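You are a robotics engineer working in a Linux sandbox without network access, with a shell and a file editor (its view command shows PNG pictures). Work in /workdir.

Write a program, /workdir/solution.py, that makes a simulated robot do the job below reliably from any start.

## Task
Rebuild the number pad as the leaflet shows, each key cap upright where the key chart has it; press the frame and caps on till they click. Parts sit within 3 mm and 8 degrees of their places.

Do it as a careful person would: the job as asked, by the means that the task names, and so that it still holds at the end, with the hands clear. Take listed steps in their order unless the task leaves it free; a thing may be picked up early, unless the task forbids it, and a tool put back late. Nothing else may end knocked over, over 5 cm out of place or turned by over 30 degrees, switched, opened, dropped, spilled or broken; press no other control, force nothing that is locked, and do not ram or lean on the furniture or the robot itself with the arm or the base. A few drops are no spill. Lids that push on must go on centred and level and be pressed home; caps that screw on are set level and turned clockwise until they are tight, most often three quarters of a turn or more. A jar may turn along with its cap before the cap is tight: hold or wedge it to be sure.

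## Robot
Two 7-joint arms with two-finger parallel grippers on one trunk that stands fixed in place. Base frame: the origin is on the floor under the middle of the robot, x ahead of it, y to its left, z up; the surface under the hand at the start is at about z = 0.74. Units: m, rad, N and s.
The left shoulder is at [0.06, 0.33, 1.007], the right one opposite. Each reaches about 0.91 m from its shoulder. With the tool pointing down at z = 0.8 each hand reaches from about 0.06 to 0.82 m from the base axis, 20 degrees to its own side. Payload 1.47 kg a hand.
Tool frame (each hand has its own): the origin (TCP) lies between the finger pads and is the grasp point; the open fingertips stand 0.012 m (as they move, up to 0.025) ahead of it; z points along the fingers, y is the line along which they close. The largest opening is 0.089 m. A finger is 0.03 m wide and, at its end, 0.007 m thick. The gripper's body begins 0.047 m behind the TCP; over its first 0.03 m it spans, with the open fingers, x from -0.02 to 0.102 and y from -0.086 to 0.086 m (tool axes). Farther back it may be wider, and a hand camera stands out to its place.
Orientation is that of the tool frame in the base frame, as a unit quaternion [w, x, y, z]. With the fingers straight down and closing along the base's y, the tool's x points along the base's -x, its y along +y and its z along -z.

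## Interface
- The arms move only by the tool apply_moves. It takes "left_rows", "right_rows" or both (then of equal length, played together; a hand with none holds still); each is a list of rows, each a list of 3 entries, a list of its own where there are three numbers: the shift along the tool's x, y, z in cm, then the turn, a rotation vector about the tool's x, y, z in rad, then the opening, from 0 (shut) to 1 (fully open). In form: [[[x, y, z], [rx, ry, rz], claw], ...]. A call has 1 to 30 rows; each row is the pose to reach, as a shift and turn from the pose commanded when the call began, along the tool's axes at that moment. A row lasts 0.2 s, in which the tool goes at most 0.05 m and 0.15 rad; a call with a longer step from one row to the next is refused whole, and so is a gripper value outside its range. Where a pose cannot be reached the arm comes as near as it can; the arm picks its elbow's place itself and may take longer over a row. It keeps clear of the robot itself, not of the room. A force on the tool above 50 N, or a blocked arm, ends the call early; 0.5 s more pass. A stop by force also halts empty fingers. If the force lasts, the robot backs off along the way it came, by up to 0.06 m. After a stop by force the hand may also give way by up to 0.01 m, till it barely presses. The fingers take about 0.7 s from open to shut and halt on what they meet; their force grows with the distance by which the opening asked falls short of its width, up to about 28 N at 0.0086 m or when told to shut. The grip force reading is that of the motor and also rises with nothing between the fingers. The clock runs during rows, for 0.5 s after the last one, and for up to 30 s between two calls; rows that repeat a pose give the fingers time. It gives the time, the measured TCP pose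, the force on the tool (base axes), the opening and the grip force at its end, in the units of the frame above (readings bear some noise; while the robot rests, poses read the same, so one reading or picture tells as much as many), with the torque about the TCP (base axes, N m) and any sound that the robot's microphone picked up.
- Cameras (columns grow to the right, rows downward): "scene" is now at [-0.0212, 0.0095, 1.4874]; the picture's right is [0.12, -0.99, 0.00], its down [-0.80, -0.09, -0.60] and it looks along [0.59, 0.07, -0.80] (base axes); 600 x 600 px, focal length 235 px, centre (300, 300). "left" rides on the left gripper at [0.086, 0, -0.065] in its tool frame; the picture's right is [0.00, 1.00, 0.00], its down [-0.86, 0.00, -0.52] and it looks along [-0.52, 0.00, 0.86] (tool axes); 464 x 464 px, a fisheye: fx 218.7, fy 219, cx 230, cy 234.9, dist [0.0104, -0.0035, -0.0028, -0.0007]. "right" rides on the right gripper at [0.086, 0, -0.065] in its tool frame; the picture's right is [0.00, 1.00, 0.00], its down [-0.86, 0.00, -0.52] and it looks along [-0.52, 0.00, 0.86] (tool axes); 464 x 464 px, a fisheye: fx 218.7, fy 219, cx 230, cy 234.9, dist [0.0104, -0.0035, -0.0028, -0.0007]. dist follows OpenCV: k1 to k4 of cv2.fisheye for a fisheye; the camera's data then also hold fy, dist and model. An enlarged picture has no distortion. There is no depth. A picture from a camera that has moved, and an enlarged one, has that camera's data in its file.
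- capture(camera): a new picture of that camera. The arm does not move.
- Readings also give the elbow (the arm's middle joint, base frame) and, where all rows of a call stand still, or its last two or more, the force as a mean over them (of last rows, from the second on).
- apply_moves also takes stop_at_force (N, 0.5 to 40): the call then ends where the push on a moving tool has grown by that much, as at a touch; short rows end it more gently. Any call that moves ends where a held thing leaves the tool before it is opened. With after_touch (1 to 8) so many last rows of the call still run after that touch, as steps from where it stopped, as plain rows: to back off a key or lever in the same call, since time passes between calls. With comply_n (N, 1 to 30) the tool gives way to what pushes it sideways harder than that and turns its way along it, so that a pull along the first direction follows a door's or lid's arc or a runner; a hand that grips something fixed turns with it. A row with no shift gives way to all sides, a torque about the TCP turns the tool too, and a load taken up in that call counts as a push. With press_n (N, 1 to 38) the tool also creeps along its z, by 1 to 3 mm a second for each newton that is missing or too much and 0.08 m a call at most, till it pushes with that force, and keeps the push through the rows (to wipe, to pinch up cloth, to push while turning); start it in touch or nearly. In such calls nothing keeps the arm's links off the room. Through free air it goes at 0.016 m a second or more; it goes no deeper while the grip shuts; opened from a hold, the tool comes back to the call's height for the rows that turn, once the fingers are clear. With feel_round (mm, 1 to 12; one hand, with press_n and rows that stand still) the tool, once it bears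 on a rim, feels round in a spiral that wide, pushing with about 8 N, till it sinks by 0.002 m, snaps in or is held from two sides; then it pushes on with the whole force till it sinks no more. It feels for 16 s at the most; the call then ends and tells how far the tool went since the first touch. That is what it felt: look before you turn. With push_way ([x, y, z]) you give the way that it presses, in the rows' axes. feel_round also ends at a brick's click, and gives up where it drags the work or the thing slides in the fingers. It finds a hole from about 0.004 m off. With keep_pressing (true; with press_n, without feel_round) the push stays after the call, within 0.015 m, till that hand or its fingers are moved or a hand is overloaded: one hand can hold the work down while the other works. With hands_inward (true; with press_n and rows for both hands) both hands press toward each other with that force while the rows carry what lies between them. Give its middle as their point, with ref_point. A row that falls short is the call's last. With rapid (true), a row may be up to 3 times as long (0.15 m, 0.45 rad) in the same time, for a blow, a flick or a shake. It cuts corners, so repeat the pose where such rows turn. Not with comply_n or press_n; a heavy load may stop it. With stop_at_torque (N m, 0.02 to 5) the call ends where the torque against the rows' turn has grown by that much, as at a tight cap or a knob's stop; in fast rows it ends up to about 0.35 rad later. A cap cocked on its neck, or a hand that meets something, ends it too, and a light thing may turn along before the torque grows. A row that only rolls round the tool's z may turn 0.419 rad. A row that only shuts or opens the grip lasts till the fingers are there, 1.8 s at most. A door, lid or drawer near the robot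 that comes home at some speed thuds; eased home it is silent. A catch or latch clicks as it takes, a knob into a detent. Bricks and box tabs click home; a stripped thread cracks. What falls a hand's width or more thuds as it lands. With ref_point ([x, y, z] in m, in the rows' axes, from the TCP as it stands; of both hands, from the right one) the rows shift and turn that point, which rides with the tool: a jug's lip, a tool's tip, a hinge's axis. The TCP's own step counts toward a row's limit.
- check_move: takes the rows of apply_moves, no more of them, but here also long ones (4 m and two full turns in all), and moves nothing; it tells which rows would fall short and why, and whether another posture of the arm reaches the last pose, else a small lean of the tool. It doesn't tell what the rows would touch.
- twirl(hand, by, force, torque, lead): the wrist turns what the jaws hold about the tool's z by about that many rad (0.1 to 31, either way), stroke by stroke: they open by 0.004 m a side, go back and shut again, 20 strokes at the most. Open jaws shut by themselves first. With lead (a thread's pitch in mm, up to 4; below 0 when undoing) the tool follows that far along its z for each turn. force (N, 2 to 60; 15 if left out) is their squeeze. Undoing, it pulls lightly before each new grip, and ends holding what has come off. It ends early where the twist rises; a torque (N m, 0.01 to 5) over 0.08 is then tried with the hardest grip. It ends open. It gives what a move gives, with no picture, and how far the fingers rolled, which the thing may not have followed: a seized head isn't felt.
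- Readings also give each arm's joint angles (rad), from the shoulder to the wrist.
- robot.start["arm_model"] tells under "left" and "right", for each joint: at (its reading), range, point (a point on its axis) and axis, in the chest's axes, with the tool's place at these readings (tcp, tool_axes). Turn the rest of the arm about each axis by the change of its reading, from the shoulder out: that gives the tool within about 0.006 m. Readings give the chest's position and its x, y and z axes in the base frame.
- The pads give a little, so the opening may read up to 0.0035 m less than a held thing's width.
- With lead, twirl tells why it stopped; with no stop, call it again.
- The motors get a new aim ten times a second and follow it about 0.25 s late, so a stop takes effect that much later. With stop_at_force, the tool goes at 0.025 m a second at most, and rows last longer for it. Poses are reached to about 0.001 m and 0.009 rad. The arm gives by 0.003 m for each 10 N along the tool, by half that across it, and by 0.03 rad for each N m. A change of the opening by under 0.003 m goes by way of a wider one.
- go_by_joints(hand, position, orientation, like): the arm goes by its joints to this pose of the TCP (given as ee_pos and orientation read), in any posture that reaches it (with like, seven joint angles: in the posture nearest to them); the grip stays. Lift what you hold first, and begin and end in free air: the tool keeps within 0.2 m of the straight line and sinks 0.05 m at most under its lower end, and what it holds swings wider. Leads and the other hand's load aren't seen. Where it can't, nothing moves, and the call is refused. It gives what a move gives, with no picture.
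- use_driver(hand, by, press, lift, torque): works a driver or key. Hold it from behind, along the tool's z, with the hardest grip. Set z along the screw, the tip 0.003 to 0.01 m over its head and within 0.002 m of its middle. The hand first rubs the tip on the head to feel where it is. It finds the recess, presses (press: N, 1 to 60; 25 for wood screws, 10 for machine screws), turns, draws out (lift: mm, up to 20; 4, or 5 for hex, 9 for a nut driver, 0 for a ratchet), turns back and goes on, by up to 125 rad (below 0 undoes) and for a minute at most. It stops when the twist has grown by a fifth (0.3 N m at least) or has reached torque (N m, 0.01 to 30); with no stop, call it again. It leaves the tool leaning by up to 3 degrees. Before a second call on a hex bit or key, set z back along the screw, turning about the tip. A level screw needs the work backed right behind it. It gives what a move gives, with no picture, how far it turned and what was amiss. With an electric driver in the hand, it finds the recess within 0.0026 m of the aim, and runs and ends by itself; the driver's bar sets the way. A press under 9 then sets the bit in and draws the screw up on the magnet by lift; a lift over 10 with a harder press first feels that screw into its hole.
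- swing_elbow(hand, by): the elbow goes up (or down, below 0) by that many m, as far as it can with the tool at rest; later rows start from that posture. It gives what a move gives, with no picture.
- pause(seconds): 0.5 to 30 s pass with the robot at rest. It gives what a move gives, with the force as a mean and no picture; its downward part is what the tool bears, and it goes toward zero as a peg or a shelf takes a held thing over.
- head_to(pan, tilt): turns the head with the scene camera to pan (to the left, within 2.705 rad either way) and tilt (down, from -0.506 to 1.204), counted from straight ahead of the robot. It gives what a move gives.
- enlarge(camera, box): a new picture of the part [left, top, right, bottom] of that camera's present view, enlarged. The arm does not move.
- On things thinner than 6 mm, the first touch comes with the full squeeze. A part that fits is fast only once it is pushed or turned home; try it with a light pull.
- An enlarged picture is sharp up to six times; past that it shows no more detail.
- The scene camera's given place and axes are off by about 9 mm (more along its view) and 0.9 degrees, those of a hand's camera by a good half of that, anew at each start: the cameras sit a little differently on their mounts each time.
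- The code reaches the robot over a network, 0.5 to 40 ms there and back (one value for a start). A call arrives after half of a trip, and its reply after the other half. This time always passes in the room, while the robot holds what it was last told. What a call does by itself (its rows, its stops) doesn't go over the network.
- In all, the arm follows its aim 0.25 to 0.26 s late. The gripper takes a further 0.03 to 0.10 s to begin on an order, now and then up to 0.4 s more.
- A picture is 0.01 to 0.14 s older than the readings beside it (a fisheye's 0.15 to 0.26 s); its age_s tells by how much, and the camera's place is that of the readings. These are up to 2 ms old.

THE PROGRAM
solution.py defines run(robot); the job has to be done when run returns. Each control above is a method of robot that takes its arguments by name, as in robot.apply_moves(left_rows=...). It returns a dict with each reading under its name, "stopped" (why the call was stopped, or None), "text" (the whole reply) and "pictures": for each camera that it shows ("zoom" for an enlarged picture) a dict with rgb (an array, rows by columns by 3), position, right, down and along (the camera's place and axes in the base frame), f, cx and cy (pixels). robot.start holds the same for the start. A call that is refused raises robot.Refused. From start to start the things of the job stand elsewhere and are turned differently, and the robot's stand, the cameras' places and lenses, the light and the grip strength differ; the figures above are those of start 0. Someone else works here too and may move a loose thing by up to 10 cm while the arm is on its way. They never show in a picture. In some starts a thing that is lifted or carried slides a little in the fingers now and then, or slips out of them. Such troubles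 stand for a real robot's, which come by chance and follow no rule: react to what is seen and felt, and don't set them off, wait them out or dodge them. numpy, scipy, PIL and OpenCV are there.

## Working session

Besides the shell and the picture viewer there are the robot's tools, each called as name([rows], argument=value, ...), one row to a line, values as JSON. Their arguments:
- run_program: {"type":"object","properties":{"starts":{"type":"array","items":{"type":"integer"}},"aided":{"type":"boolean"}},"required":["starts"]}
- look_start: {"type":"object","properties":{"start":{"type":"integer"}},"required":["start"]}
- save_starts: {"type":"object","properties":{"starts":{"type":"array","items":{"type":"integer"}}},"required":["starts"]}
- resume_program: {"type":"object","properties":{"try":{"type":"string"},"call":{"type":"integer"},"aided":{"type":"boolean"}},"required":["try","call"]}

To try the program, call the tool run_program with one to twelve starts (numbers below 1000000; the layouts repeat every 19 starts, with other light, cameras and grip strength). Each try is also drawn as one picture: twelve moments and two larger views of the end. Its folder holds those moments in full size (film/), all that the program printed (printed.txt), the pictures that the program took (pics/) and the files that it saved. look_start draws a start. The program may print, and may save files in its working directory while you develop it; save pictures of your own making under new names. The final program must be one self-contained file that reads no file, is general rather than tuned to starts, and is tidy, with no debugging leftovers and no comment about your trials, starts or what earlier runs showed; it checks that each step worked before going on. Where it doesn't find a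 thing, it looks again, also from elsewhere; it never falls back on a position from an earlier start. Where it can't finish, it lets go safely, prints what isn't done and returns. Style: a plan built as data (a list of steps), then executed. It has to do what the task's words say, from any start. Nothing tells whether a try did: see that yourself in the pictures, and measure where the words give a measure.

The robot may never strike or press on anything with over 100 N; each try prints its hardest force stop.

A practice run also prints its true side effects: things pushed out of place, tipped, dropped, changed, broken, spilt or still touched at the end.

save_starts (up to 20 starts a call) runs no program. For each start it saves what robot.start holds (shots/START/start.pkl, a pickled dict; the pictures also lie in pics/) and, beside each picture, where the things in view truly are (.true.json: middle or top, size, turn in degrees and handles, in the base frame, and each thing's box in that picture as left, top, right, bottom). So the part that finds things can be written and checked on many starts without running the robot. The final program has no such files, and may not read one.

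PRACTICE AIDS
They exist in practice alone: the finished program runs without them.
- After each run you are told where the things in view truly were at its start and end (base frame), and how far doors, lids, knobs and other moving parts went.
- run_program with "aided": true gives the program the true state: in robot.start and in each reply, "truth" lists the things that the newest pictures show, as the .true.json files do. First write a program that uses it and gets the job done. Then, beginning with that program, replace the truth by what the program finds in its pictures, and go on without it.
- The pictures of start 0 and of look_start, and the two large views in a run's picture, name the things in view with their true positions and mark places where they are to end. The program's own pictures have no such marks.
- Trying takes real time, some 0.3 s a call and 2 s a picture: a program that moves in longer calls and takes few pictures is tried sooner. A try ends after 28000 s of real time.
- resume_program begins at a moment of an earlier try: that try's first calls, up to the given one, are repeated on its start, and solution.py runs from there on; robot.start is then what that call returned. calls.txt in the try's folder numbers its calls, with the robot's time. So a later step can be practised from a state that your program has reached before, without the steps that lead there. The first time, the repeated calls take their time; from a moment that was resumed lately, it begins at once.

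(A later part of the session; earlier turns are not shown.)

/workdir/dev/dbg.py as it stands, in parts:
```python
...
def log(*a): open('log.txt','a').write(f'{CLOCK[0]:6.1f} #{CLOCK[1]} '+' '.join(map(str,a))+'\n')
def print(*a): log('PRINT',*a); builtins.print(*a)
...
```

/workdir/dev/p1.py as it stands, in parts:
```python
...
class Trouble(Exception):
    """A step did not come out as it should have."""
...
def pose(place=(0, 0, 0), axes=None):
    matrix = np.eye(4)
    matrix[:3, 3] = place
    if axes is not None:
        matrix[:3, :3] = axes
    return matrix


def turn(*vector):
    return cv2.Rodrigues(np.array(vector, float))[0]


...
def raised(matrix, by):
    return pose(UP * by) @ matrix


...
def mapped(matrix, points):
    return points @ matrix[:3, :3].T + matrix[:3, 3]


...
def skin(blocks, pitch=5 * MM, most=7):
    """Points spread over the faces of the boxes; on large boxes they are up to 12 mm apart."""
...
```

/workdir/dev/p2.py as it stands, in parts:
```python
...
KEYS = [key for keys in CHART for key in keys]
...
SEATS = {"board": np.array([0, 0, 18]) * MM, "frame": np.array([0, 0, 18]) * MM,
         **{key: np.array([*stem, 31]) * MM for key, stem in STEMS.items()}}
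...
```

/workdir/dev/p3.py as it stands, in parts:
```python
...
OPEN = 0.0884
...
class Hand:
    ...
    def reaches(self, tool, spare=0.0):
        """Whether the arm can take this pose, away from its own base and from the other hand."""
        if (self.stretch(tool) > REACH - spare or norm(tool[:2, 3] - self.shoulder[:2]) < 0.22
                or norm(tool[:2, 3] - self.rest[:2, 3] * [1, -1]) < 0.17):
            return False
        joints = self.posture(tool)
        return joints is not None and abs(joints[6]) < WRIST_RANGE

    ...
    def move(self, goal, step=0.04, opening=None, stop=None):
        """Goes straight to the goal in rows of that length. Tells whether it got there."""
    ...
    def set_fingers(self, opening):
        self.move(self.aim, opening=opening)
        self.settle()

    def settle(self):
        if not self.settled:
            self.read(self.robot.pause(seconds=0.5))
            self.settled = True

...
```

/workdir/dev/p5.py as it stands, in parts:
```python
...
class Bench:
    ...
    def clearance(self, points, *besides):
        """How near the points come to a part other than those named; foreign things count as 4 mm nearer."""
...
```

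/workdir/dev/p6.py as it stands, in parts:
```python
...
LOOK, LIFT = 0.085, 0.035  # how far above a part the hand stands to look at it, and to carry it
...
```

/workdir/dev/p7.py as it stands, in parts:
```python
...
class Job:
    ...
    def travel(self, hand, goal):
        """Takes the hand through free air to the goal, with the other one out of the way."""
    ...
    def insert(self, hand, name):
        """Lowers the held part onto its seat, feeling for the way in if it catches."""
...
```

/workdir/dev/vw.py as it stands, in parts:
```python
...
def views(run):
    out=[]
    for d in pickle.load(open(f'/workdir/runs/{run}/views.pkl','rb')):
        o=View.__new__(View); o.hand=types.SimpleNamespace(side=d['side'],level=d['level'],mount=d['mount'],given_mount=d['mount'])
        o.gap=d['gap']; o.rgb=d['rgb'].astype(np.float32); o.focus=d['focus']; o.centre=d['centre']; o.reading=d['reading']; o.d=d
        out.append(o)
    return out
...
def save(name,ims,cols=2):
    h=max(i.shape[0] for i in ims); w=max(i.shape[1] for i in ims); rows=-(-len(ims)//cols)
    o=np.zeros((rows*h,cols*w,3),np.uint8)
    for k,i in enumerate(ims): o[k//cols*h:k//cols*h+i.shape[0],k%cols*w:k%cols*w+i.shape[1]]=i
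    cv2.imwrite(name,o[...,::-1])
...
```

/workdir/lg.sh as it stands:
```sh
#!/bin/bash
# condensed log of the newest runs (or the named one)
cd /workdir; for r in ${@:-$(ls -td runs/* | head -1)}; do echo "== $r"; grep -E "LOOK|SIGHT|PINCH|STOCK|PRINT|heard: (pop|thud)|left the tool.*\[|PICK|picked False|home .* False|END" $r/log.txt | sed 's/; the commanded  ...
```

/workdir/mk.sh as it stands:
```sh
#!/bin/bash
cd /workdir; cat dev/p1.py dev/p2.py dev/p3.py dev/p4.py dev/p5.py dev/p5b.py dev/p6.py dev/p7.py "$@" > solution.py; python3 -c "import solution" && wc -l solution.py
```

resume_program(try="026_start66", call=371, aided=true)

```text
start 66: the program ran to its end; ended at 770 s after 223 calls; force stops 0; side effects: none; picture: runs/027_start66/film.png
truly, at the start (base frame, m): keypad case middle [0.43, -0.013, 0.753], turned -94.0 degrees; switch board middle [0.601, 0.112, 0.746], turned -93.0 degrees; top frame middle [0.581, 0.254, 0.752], turned 69.0 degrees; key cap middle [0.62, -0.064, 0.746], turned 24.0 degrees; key cap middle [0.64, -0.017, 0.746], turned -111.0 degrees; key cap middle [0.589, -0.159, 0.746], turned -17.0 degrees; key cap middle [0.711, 0.075, 0.746], turned 142.0 degrees; key cap middle [0.685, -0.022, 0.746], turned -115.0 degrees; key cap middle [0.577, -0.016, 0.746], turned 166.0 degrees; key cap middle [0.592, -0.352, 0.746], turned -130.0 degrees; key cap middle [0.398, -0.118, 0.746], turned 123.0 degrees; key cap middle [0.625, -0.103, 0.746], turned 3.0 degrees; key cap middle [0.657, -0.164, 0.746], turned 14.0 degrees; key cap middle [0.438, -0.262, 0.746], turned -3.0 degrees; key cap middle [0.554, -0.19, 0.746], turned 94.0 degrees; key cap middle [0.473, -0.153, 0.746], turned 166.0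 degrees
truly, at the end (base frame, m): keypad case middle [0.419, -0.012, 0.753], turned -95.0 degrees; switch board middle [0.42, -0.012, 0.763], turned -95.0 degrees; top frame middle [0.429, -0.006, 0.779], turned -94.0 degrees; key cap middle [0.492, 0.009, 0.774], turned -94.0 degrees; key cap middle [0.488, -0.011, 0.776], turned -94.0 degrees; key cap middle [0.48, -0.029, 0.78], turned -95.0 degrees; key cap middle [0.462, 0.013, 0.773], turned -88.0 degrees; key cap middle [0.448, -0.014, 0.778], turned -94.0 degrees; key cap middle [0.577, -0.016, 0.746], turned 166.0 degrees; key cap middle [0.592, -0.352, 0.746], turned -130.0 degrees; key cap middle [0.398, -0.118, 0.746], turned 123.0 degrees; key cap middle [0.625, -0.103, 0.746], turned 3.0 degrees; key cap middle [0.657, -0.164, 0.746], turned 14.0 degrees; key cap middle [0.438, -0.262, 0.746], turned -3.0 degrees; key cap middle [0.554, -0.19, 0.746], turned 94.0 degrees; key cap middle [0.473, -0.153, 0.746], turned 166.0 degrees
Trouble while trying to install 5: slip.
True 0
```

```bash
cd /workdir && ./lg.sh
```

```text
== runs/027_start66
   0.0 #0 PRINT Trouble while trying to install 5: slip.
 565.0 #75   STOCK missing ['5'] odd 27
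 603.7 #102   LOOK 5 4 views size [60. 60.] score 0.47 [-73.1 132.3   8.8] tilt 95 err [-0.1 -0.2 -0.2] true tilt 96
 627.4 #118   LOOK 5 4 views size [60. 60.] score 0.47 [-73.6 132.3   8.8] tilt 97 err [-0.1  0.3 -0.2] true tilt 96
 627.4 #118   SIGHT 5 False
 627.4 #118   PINCH 5 left cost 5.7 open 28 lean -0.25 lay 1.05 then tilt 23 spot [560.  60.]
 681.8 #151   LOOK 5 4 views size [60. 60.] score 0.70 [-82.  134.6   6.7] tilt 1 err [-0.1  0.5  0.7] true tilt 0
 681.8 #151   SIGHT 5 True
 717.3 #183   STOCK missing [] odd 6
 731.8 #187 PICK 5 right cost 1.3 rank 0.0 final [559.8  59.1]
 770.0 #223 PRINT True 0
 770.0 #223 END real 832
```

```bash
cd /workdir && cat > /tmp/a.py <<'E'
import sys; sys.path.insert(0,'/workdir/dev')
from vw import *
V=views('027_start66'); ims=[]
for v in V:
    if 'measure_case' in v.d['who'] or 'check_pad' in v.d['who'] or 'sits_home' in v.d['who']: ims.append(cv2.resize(v.rgb.astype(np.uint8),(400,400))); print(v.d['call'],v.d['who'])
print([(x['name'],x['centre']) for x in V[0].d['truth'] if 'frame' in x['name'] or 'case' in x['name']])
save('/tmp/o.png',ims,3)
E
python3 /tmp/a.py; grep -v "rec \['5\|LOOK" runs/027_start66/log.txt | cut -c1-150 | tail -22
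```

```text
81 ['measure_case', 'inspect', 'picture_of']
187 ['measure_case', 'inspect', 'picture_of']
204 ['install', 'insert', 'check_pad']
223 ['secure', 'sits_home', 'picture_of']
[('keypad case', [0.419, -0.012, 0.753]), ('top frame', [0.429, -0.006, 0.779])]
 497.7 #13     rec ['case'] [421.  -10.8] ('case', 1.5, array([ 2.8, -1.2, -0. ,  0. , -0. ,  4.5])) grain 1.40
 565.0 #75   STOCK missing ['5'] odd 27
 580.3 #81     rec ['case'] [419.4 -13.4] ('case', 1.29, array([-1.5, -0.2,  0. ,  0. , -0. ,  0. ])) grain 0.70
 627.4 #118   SIGHT 5 False
 627.4 #118   PINCH 5 left cost 5.7 open 28 lean -0.25 lay 1.05 then tilt 23 spot [560.  60.]
 646.1 #125   set down [560.  60.]
 681.8 #151   SIGHT 5 True
 692.2 #158     rec ['case'] [420.7 -10.6] ('case', 1.47, array([ 3.2, -1. ,  0. ,  0. , -0. ,  4.6])) grain 1.40
 717.3 #183   STOCK missing [] odd 6
 731.8 #187     rec ['case'] [419.2 -13.7] ('case', 1.3, array([-1.7, -0. ,  0. ,  0. , -0. ,  0. ])) grain 0.70
 731.8 #187 PICK 5 right cost 1.3 rank 0.0 final [559.8  59.1]
 744.5 #197   picked True gap 16.8
 748.5 #201   grip share 1.00 [ 0.6  0.1 -0.2 -0.   0.8  0. ] gap 16.8
 750.8 #204   pad share 0.73 [ 0.4 -0.1  0.   0.   0.   0.2] grain 0.38
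 753.7 #208     align off [-0.4  1.1 -0.1]
 756.1 #209   inserted 5 [ 0.  -0.2  2.2  0.  -0.2  0.2]
 766.1 #218     apply_moves STOP stopped in row 11 (right hand): the force on the tool changed by as much as was asked; the commanded pose now  ['hear
 768.2 #220   pressed 5 9.0 0
 770.0 #223     rec ['7', '8'] [447.7 -14.4] ('5', 1.1, array([-0.4,  0.2, -0. ,  0. , -0. ,  1.6])) grain 0.11
 770.0 #223   home 5 True ('0.97', array([ 0. ,  1.4, -0. , -0. ,  0. ,  1.6]))
 770.0 #223 PRINT True 0
 770.0 #223 END real 832
```

View /tmp/o.png

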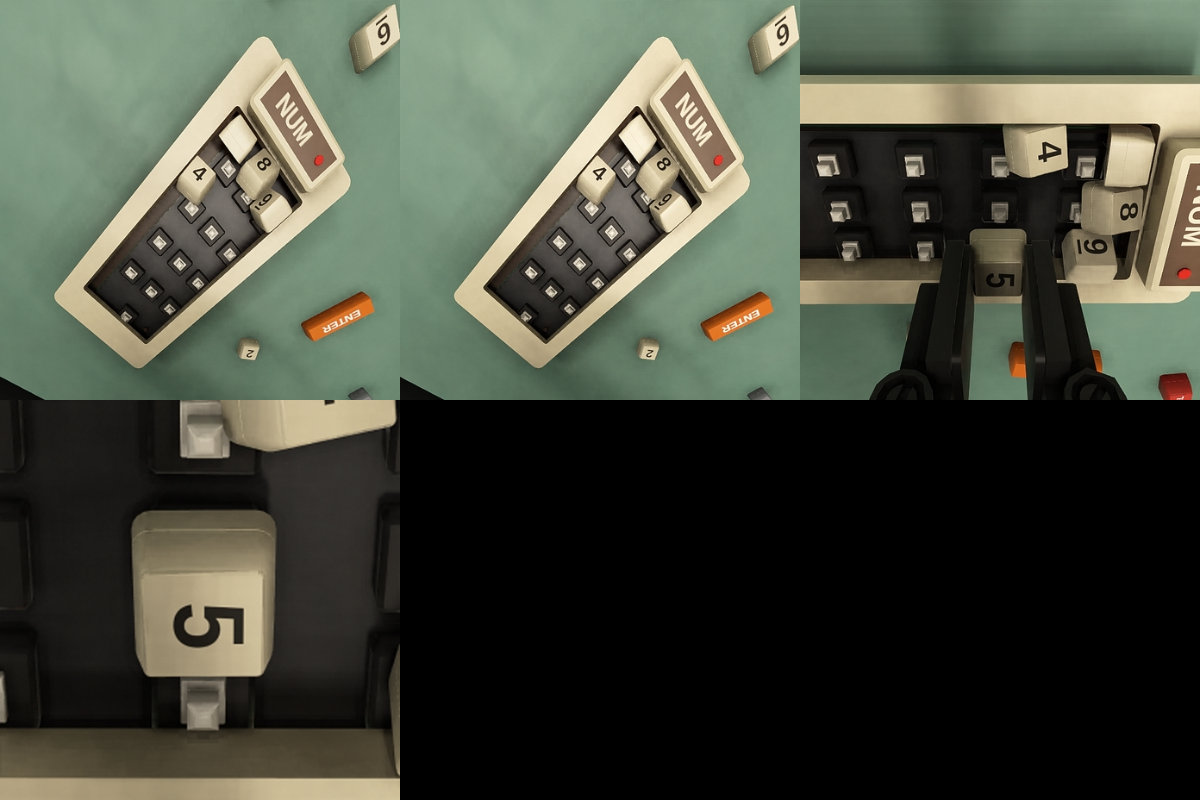

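```bash
cd /workdir && cat > dev/chaos.py <<'E'

# ---- forced drops, for testing the recovery
_insert=Job.insert; DROPPED=set(); CH=[None]
def chaos(job,hand,name):
    if CH[0] is None: CH[0]=np.random.default_rng(int(abs(job.bench.places['case'][:2,3].sum())*1e7)%100000)
    rng=CH[0]
    if name not in DROPPED and rng.random()<(P_CAP if name in KEYS else P_BIG):
        grip=job.carried[1]; case=job.bench.places['case']
        for _ in range(30):
            kind=rng.choice(['seat','pad','side']) if name in KEYS else 'big'
            xy={'seat':SEATS[name][:2]+rng.normal(0,0.009,2),'pad':rng.uniform([-0.04,-0.09],[0.04,0.09]),'side':[rng.choice([-1,1])*rng.uniform(0.045,0.07),rng.uniform(-0.11,0.11)],'big':rng.normal(0,[0.035,0.03])*rng.choice([0.15,1,1])}[kind]
            spin=turn(0,0,rng.normal(0,0.15 if kind=='seat' else 0.25 if kind=='big' else 0.8))
            lean=turn(*rng.normal(0,0.3 if kind in('pad','side') else 0.0,2),0)
            goal=raised(case@pose((*xy,SEATS[name][2]),lean@spin)@grip.tool,LIFT+0.006*(kind in('pad','side')))
            if hand.reaches(goal,0.01) and job.bench.clearance(mapped(goal,hand.skin()))>0.008: break
        else: return _insert(job,hand,name)
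        DROPPED.add(name); job.travel(hand,goal); log('DROP',name,kind,np.array(xy)*1000)
        on=pose([*rng.normal(0,0.0 if kind in('seat','big') else 0.012,2),0])@goal
        hand.move(on,opening=hand.gap+0.012 if name in KEYS else OPEN); hand.settle(); hand.move(raised(hand.aim,0.02)); hand.set_fingers(0)
        raise Trouble('forced drop')
    return _insert(job,hand,name)
Job.insert=chaos
E
printf 'P_CAP=0.4; P_BIG=0.5\n' > /tmp/p.py; sed -i 's/"LOOK|/"DROP|LOOK|/' lg.sh; ./mk.sh dev/dbg.py /tmp/p.py dev/chaos.py
```

```text
1809 solution.py
```

run_program(starts=[59,61,63,68], aided=true)

```text
start 59: the program ran to its end; ended at 1835 s after 1353 calls; force stops 7, the hardest at 50 N; side effects: none; picture: runs/028_start59/film.png
truly, at the start (base frame, m): keypad case middle [0.653, -0.051, 0.753], turned -106.0 degrees; switch board middle [0.566, 0.069, 0.746], turned -86.0 degrees; top frame middle [0.65, 0.175, 0.752], turned -93.0 degrees; key cap middle [0.5, -0.121, 0.746], turned 164.0 degrees; key cap middle [0.523, -0.226, 0.746], turned 133.0 degrees; key cap middle [0.475, -0.181, 0.746], turned 180.0 degrees; key cap middle [0.665, -0.263, 0.746], turned 91.0 degrees; key cap middle [0.408, -0.077, 0.746], turned -46.0 degrees; key cap middle [0.488, -0.349, 0.746], turned -75.0 degrees; key cap middle [0.606, -0.207, 0.746], turned 43.0 degrees; key cap middle [0.433, -0.313, 0.746], turned -15.0 degrees; key cap middle [0.58, -0.355, 0.746], turned 67.0 degrees; key cap middle [0.449, -0.231, 0.746], turned 37.0 degrees; key cap middle [0.676, -0.181, 0.746], turned 21.0 degrees; key cap middle [0.476, -0.075, 0.746], turned -33.0 degrees; key cap middle [0.374, -0.282, 0.746], turned -84.0 degrees
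truly, at the end (base frame, m): keypad case middle [0.641, -0.051, 0.753], turned -106.0 degrees; switch board middle [0.64, -0.051, 0.763], turned -106.0 degrees; top frame middle [0.641, -0.051, 0.771], turned -106.0 degrees; key cap middle [0.701, -0.049, 0.778], turned -107.0 degrees; key cap middle [0.696, -0.067, 0.778], turned -106.0 degrees; key cap middle [0.69, -0.086, 0.778], turned -106.0 degrees; key cap middle [0.673, -0.04, 0.778], turned -106.0 degrees; key cap middle [0.668, -0.059, 0.778], turned -106.0 degrees; key cap middle [0.573, -0.135, 0.746], turned 137.0 degrees; key cap middle [0.606, -0.207, 0.746], turned 43.0 degrees; key cap middle [0.433, -0.313, 0.746], turned -15.0 degrees; key cap middle [0.58, -0.355, 0.746], turned 67.0 degrees; key cap middle [0.449, -0.231, 0.746], turned 37.0 degrees; key cap middle [0.676, -0.181, 0.746], turned 21.0 degrees; key cap middle [0.467, -0.073, 0.746], turned -36.0 degrees; key cap middle [0.374, -0.282, 0.746], turned -84.0 degrees
Trouble while trying to set the switch board on the case's pegs: forced drop.
Trouble while trying to press the frame on: forced drop.
Trouble while trying to press on the cap 6: forced drop.
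Trouble while trying to press on the cap 6: the right arm stopped (right hand): the force on the tool passed its limit at 50 N (the readings are from after the stop); the commanded pose is now the measured one.
Trouble while trying to press on the cap 6: the right arm stopped (right hand): the force on the tool passed its limit at 50 N (the readings are from after the stop); the commanded pose is now the measured one.
Trouble while trying to press on the cap 6: the right arm stopped (right hand): the force on the tool passed its limit at 50 N (the readings are from after the stop); the commanded pose is now the measured one.
Trouble while trying to press on the cap 6: the right arm stopped (right hand): the force on the tool passed its limit at 50 N (the readings are from after the stop); the commanded pose is now the measured one.
Trouble while trying to press on the cap 6: the right arm stopped (right hand): the force on the tool passed its limit at 50 N (the readings are from after the stop); the commanded pose is now the measured one.
Trouble while trying to press on the cap 6: the right arm stopped (right hand): the force on the tool passed its limit at 50 N (the readings are from after the stop); the commanded pose is now the measured one.
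Trouble while trying to press on the cap 6: the right arm stopped (right hand): the force on the tool passed its limit at 50 N (the readings are from after the stop); the commanded pose is now the measured one.
Not done: press on the cap 6; press on the cap 1; press on the cap 2; press on the cap 3; press on the cap 0; press on the cap +; press on the cap DEL; press on the cap ENTER; check the finished pad.

start 61: the program ran to its end; ended at 1133 s after 836 calls; force stops 0; side effects: np key is still touched; picture: runs/028_start61/film.png
truly, at the start (base frame, m): keypad case middle [0.596, -0.01, 0.753], turned -90.0 degrees; switch board middle [0.613, 0.088, 0.746], turned -91.0 degrees; top frame middle [0.521, 0.234, 0.752], turned -96.0 degrees; key cap middle [0.738, -0.017, 0.746], turned -55.0 degrees; key cap middle [0.534, -0.152, 0.746], turned -19.0 degrees; key cap middle [0.452, -0.151, 0.746], turned 111.0 degrees; key cap middle [0.675, 0.208, 0.746], turned -76.0 degrees; key cap middle [0.481, -0.248, 0.746], turned 134.0 degrees; key cap middle [0.652, -0.287, 0.746], turned 139.0 degrees; key cap middle [0.569, -0.093, 0.746], turned -7.0 degrees; key cap middle [0.473, -0.071, 0.746], turned 100.0 degrees; key cap middle [0.45, 0.008, 0.746], turned -163.0 degrees; key cap middle [0.627, -0.136, 0.746], turned 130.0 degrees; key cap middle [0.623, 0.147, 0.746], turned 161.0 degrees; key cap middle [0.565, -0.212, 0.746], turned -25.0 degrees; key cap middle [0.669, -0.115, 0.746], turned -100.0 degrees
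truly, at the end (base frame, m): keypad case middle [0.594, -0.018, 0.753], turned -91.0 degrees; switch board middle [0.594, -0.018, 0.763], turned -91.0 degrees; top frame middle [0.594, -0.018, 0.771], turned -91.0 degrees; key cap middle [0.652, 0.0, 0.778], turned -91.0 degrees; key cap middle [0.652, -0.019, 0.778], turned -92.0 degrees; key cap middle [0.278, -0.27, 1.177], turned -137.0 degrees; key cap middle [0.675, 0.208, 0.746], turned -76.0 degrees; key cap middle [0.481, -0.248, 0.746], turned 134.0 degrees; key cap middle [0.652, -0.287, 0.746], turned 139.0 degrees; key cap middle [0.569, -0.093, 0.746], turned -7.0 degrees; key cap middle [0.473, -0.071, 0.746], turned 100.0 degrees; key cap middle [0.45, 0.008, 0.746], turned -163.0 degrees; key cap middle [0.627, -0.136, 0.746], turned 130.0 degrees; key cap middle [0.623, 0.147, 0.746], turned 161.0 degrees; key cap middle [0.565, -0.212, 0.746], turned -25.0 degrees; key cap middle [0.669, -0.115, 0.746], turned -100.0 degrees
Trouble while trying to set the switch board on the case's pegs: board does not go onto its seat.
Trouble while trying to set the switch board on the case's pegs: forced drop.
Trouble while trying to press on the cap 9: forced drop.
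Trouble while trying to press on the cap 9: the right hand did not get to where it was going.
Trouble while trying to press on the cap 9: the right hand did not get to where it was going.
Trouble while trying to press on the cap 9: the right hand did not get to where it was going.
Trouble while trying to press on the cap 9: the right hand did not get to where it was going.
Trouble while trying to press on the cap 9: the right hand did not get to where it was going.
Trouble while trying to press on the cap 9: the right hand did not get to where it was going.
Trouble while trying to press on the cap 9: the right hand did not get to where it was going.
Trouble while trying to let go: the right hand did not get to where it was going.
Trouble while trying to let go: the right hand did not get to where it was going.
Trouble while trying to let go: the right hand did not get to where it was going.
Trouble while trying to let go: the right hand did not get to where it was going.
Trouble while trying to let go: the right hand did not get to where it was going.
Trouble while trying to let go: the right hand did not get to where it was going.
Trouble while trying to let go: the right hand did not get to where it was going.
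Trouble while trying to let go: the right hand did not get to where it was going.
Not done: press on the cap 9; press on the cap 4; press on the cap 5; press on the cap 6; press on the cap 1; press on the cap 2; press on the cap 3; press on the cap 0; press on the cap +; press on the cap DEL; press on the cap ENTER; check the finished pad.

start 63: the program ran to its end; ended at 2911 s after 2164 calls; force stops 0; side effects: none; picture: runs/028_start63/film.png
truly, at the start (base frame, m): keypad case middle [0.657, 0.01, 0.753], turned -98.0 degrees; switch board middle [0.67, 0.12, 0.746], turned -84.0 degrees; top frame middle [0.641, 0.239, 0.752], turned -87.0 degrees; key cap middle [0.526, -0.03, 0.746], turned 48.0 degrees; key cap middle [0.642, -0.18, 0.746], turned -95.0 degrees; key cap middle [0.461, 0.067, 0.746], turned -68.0 degrees; key cap middle [0.42, -0.105, 0.746], turned -17.0 degrees; key cap middle [0.487, -0.193, 0.746], turned -9.0 degrees; key cap middle [0.475, 0.104, 0.746], turned -2.0 degrees; key cap middle [0.76, -0.086, 0.746], turned -178.0 degrees; key cap middle [0.532, 0.06, 0.746], turned -7.0 degrees; key cap middle [0.593, -0.082, 0.746], turned 148.0 degrees; key cap middle [0.541, -0.123, 0.746], turned 107.0 degrees; key cap middle [0.693, -0.087, 0.746], turned -90.0 degrees; key cap middle [0.582, -0.245, 0.746], turned 67.0 degrees; key cap middle [0.493, -0.293, 0.746], turned 4.0 degrees
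truly, at the end (base frame, m): keypad case middle [0.618, 0.011, 0.753], turned -97.0 degrees; switch board middle [0.618, 0.011, 0.763], turned -98.0 degrees; top frame middle [0.618, 0.011, 0.771], turned -98.0 degrees; key cap middle [0.679, 0.022, 0.778], turned -97.0 degrees; key cap middle [0.676, 0.003, 0.778], turned -97.0 degrees; key cap middle [0.673, -0.016, 0.778], turned -98.0 degrees; key cap middle [0.649, 0.026, 0.778], turned -97.0 degrees; key cap middle [0.638, -0.194, 0.746], turned -18.0 degrees; key cap middle [0.475, 0.104, 0.746], turned -2.0 degrees; key cap middle [0.76, -0.086, 0.746], turned -178.0 degrees; key cap middle [0.531, 0.109, 0.746], turned -7.0 degrees; key cap middle [0.594, -0.098, 0.746], turned 153.0 degrees; key cap middle [0.541, -0.123, 0.746], turned 107.0 degrees; key cap middle [0.693, -0.087, 0.746], turned -90.0 degrees; key cap middle [0.582, -0.245, 0.746], turned 67.0 degrees; key cap middle [0.493, -0.293, 0.746], turned 4.0 degrees
Trouble while trying to set the switch board on the case's pegs: forced drop.
Trouble while trying to set the switch board on the case's pegs: the right hand did not get to where it was going.
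Trouble while trying to press the frame on: forced drop.
Trouble while trying to press on the cap 9: the right arm stopped (right hand): the held thing left the tool; the commanded pose is now the measured one.
Trouble while trying to press on the cap 5: the right arm stopped (right hand): the held thing left the tool; the commanded pose is now the measured one.
Trouble while trying to press on the cap 5: the right hand did not get to where it was going.
Trouble while trying to press on the cap 5: nothing is seen of 5.
Trouble while trying to press on the cap 5: nothing is seen of 5.
Trouble while trying to press on the cap 5: nothing is seen of 5.
Trouble while trying to press on the cap 5: nothing is seen of 5.
Trouble while trying to press on the cap 5: nothing is seen of 5.
Trouble while trying to press on the cap 5: nothing is seen of 5.
Not done: press on the cap 5; press on the cap 6; press on the cap 1; press on the cap 2; press on the cap 3; press on the cap 0; press on the cap +; press on the cap DEL; press on the cap ENTER; check the finished pad.

start 68: the program ran to its end; ended at 3786 s after 3105 calls; force stops 0; side effects: none; picture: runs/028_start68/film.png
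truly, at the start (base frame, m): keypad case middle [0.568, 0.045, 0.753], turned 86.0 degrees; switch board middle [0.578, 0.187, 0.746], turned -86.0 degrees; top frame middle [0.579, 0.302, 0.752], turned -82.0 degrees; key cap middle [0.705, -0.088, 0.746], turned 31.0 degrees; key cap middle [0.617, -0.158, 0.746], turned 30.0 degrees; key cap middle [0.729, 0.126, 0.746], turned 173.0 degrees; key cap middle [0.64, -0.243, 0.746], turned -160.0 degrees; key cap middle [0.418, 0.057, 0.746], turned -106.0 degrees; key cap middle [0.658, -0.052, 0.746], turned -66.0 degrees; key cap middle [0.363, -0.1, 0.746], turned -31.0 degrees; key cap middle [0.606, -0.101, 0.746], turned 127.0 degrees; key cap middle [0.548, -0.048, 0.746], turned -153.0 degrees; key cap middle [0.405, -0.114, 0.746], turned -4.0 degrees; key cap middle [0.726, -0.002, 0.746], turned -88.0 degrees; key cap middle [0.371, 0.01, 0.746], turned -117.0 degrees; key cap middle [0.54, -0.184, 0.746], turned -38.0 degrees
truly, at the end (base frame, m): keypad case middle [0.568, 0.045, 0.753], turned 86.0 degrees; switch board middle [0.568, 0.045, 0.763], turned 86.0 degrees; top frame middle [0.568, 0.045, 0.771], turned 86.0 degrees; key cap middle [0.509, 0.029, 0.778], turned 87.0 degrees; key cap middle [0.51, 0.049, 0.778], turned 86.0 degrees; key cap middle [0.512, 0.068, 0.778], turned 86.0 degrees; key cap middle [0.538, 0.027, 0.778], turned 86.0 degrees; key cap middle [0.54, 0.047, 0.778], turned 86.0 degrees; key cap middle [0.541, 0.066, 0.778], turned 86.0 degrees; key cap middle [0.568, 0.025, 0.778], turned 85.0 degrees; key cap middle [0.569, 0.045, 0.778], turned 86.0 degrees; key cap middle [0.571, 0.064, 0.778], turned 86.0 degrees; key cap middle [0.597, 0.023, 0.778],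 turned 86.0 degrees; key cap middle [0.599, 0.043, 0.778], turned 86.0 degrees; key cap middle [0.6, 0.062, 0.778], turned 86.0 degrees; key cap middle [0.648, 0.031, 0.778], turned 111.0 degrees
Trouble while trying to press on the cap 7: forced drop.
Trouble while trying to press on the cap 7: the right arm stopped (right hand): the arm was blocked (forearm on something outside); the commanded pose is now the measured one.
Trouble while trying to press on the cap 8: forced drop.
Trouble while trying to press on the cap 8: the right arm stopped (right hand): the arm was blocked; the commanded pose is now the measured one.
Trouble while trying to press on the cap 4: 4 is not where it was.
Trouble while trying to press on the cap 1: forced drop.
Trouble while trying to press on the cap 3: forced drop.
Trouble while trying to press on the cap 3: the right arm stopped (right hand): the arm was blocked (forearm on something outside); the commanded pose is now the measured one.
Trouble while trying to press on the cap ENTER: forced drop.
Trouble while trying to press on the cap ENTER: the right arm stopped (right hand): the arm was blocked; the commanded pose is now the measured one.
Trouble while trying to press on the cap ENTER: the right arm stopped (right hand): the arm was blocked; the commanded pose is now the measured one.
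Trouble while trying to press on the cap ENTER: the right arm stopped (right hand): the arm was blocked (forearm on something outside); the commanded pose is now the measured one.
Trouble while trying to press on the cap ENTER: the right arm stopped (right hand): the arm was blocked; the commanded pose is now the measured one.
Trouble while trying to press on the cap ENTER: the right arm stopped (right hand): the arm was blocked; the commanded pose is now the measured one.
Trouble while trying to press on the cap ENTER: the right arm stopped (right hand): the arm was blocked; the commanded pose is now the measured one.
Trouble while trying to press on the cap ENTER: the right arm stopped (right hand): the arm was blocked (forearm on something outside); the commanded pose is now the measured one.
Not done: press on the cap ENTER; check the finished pad.
```

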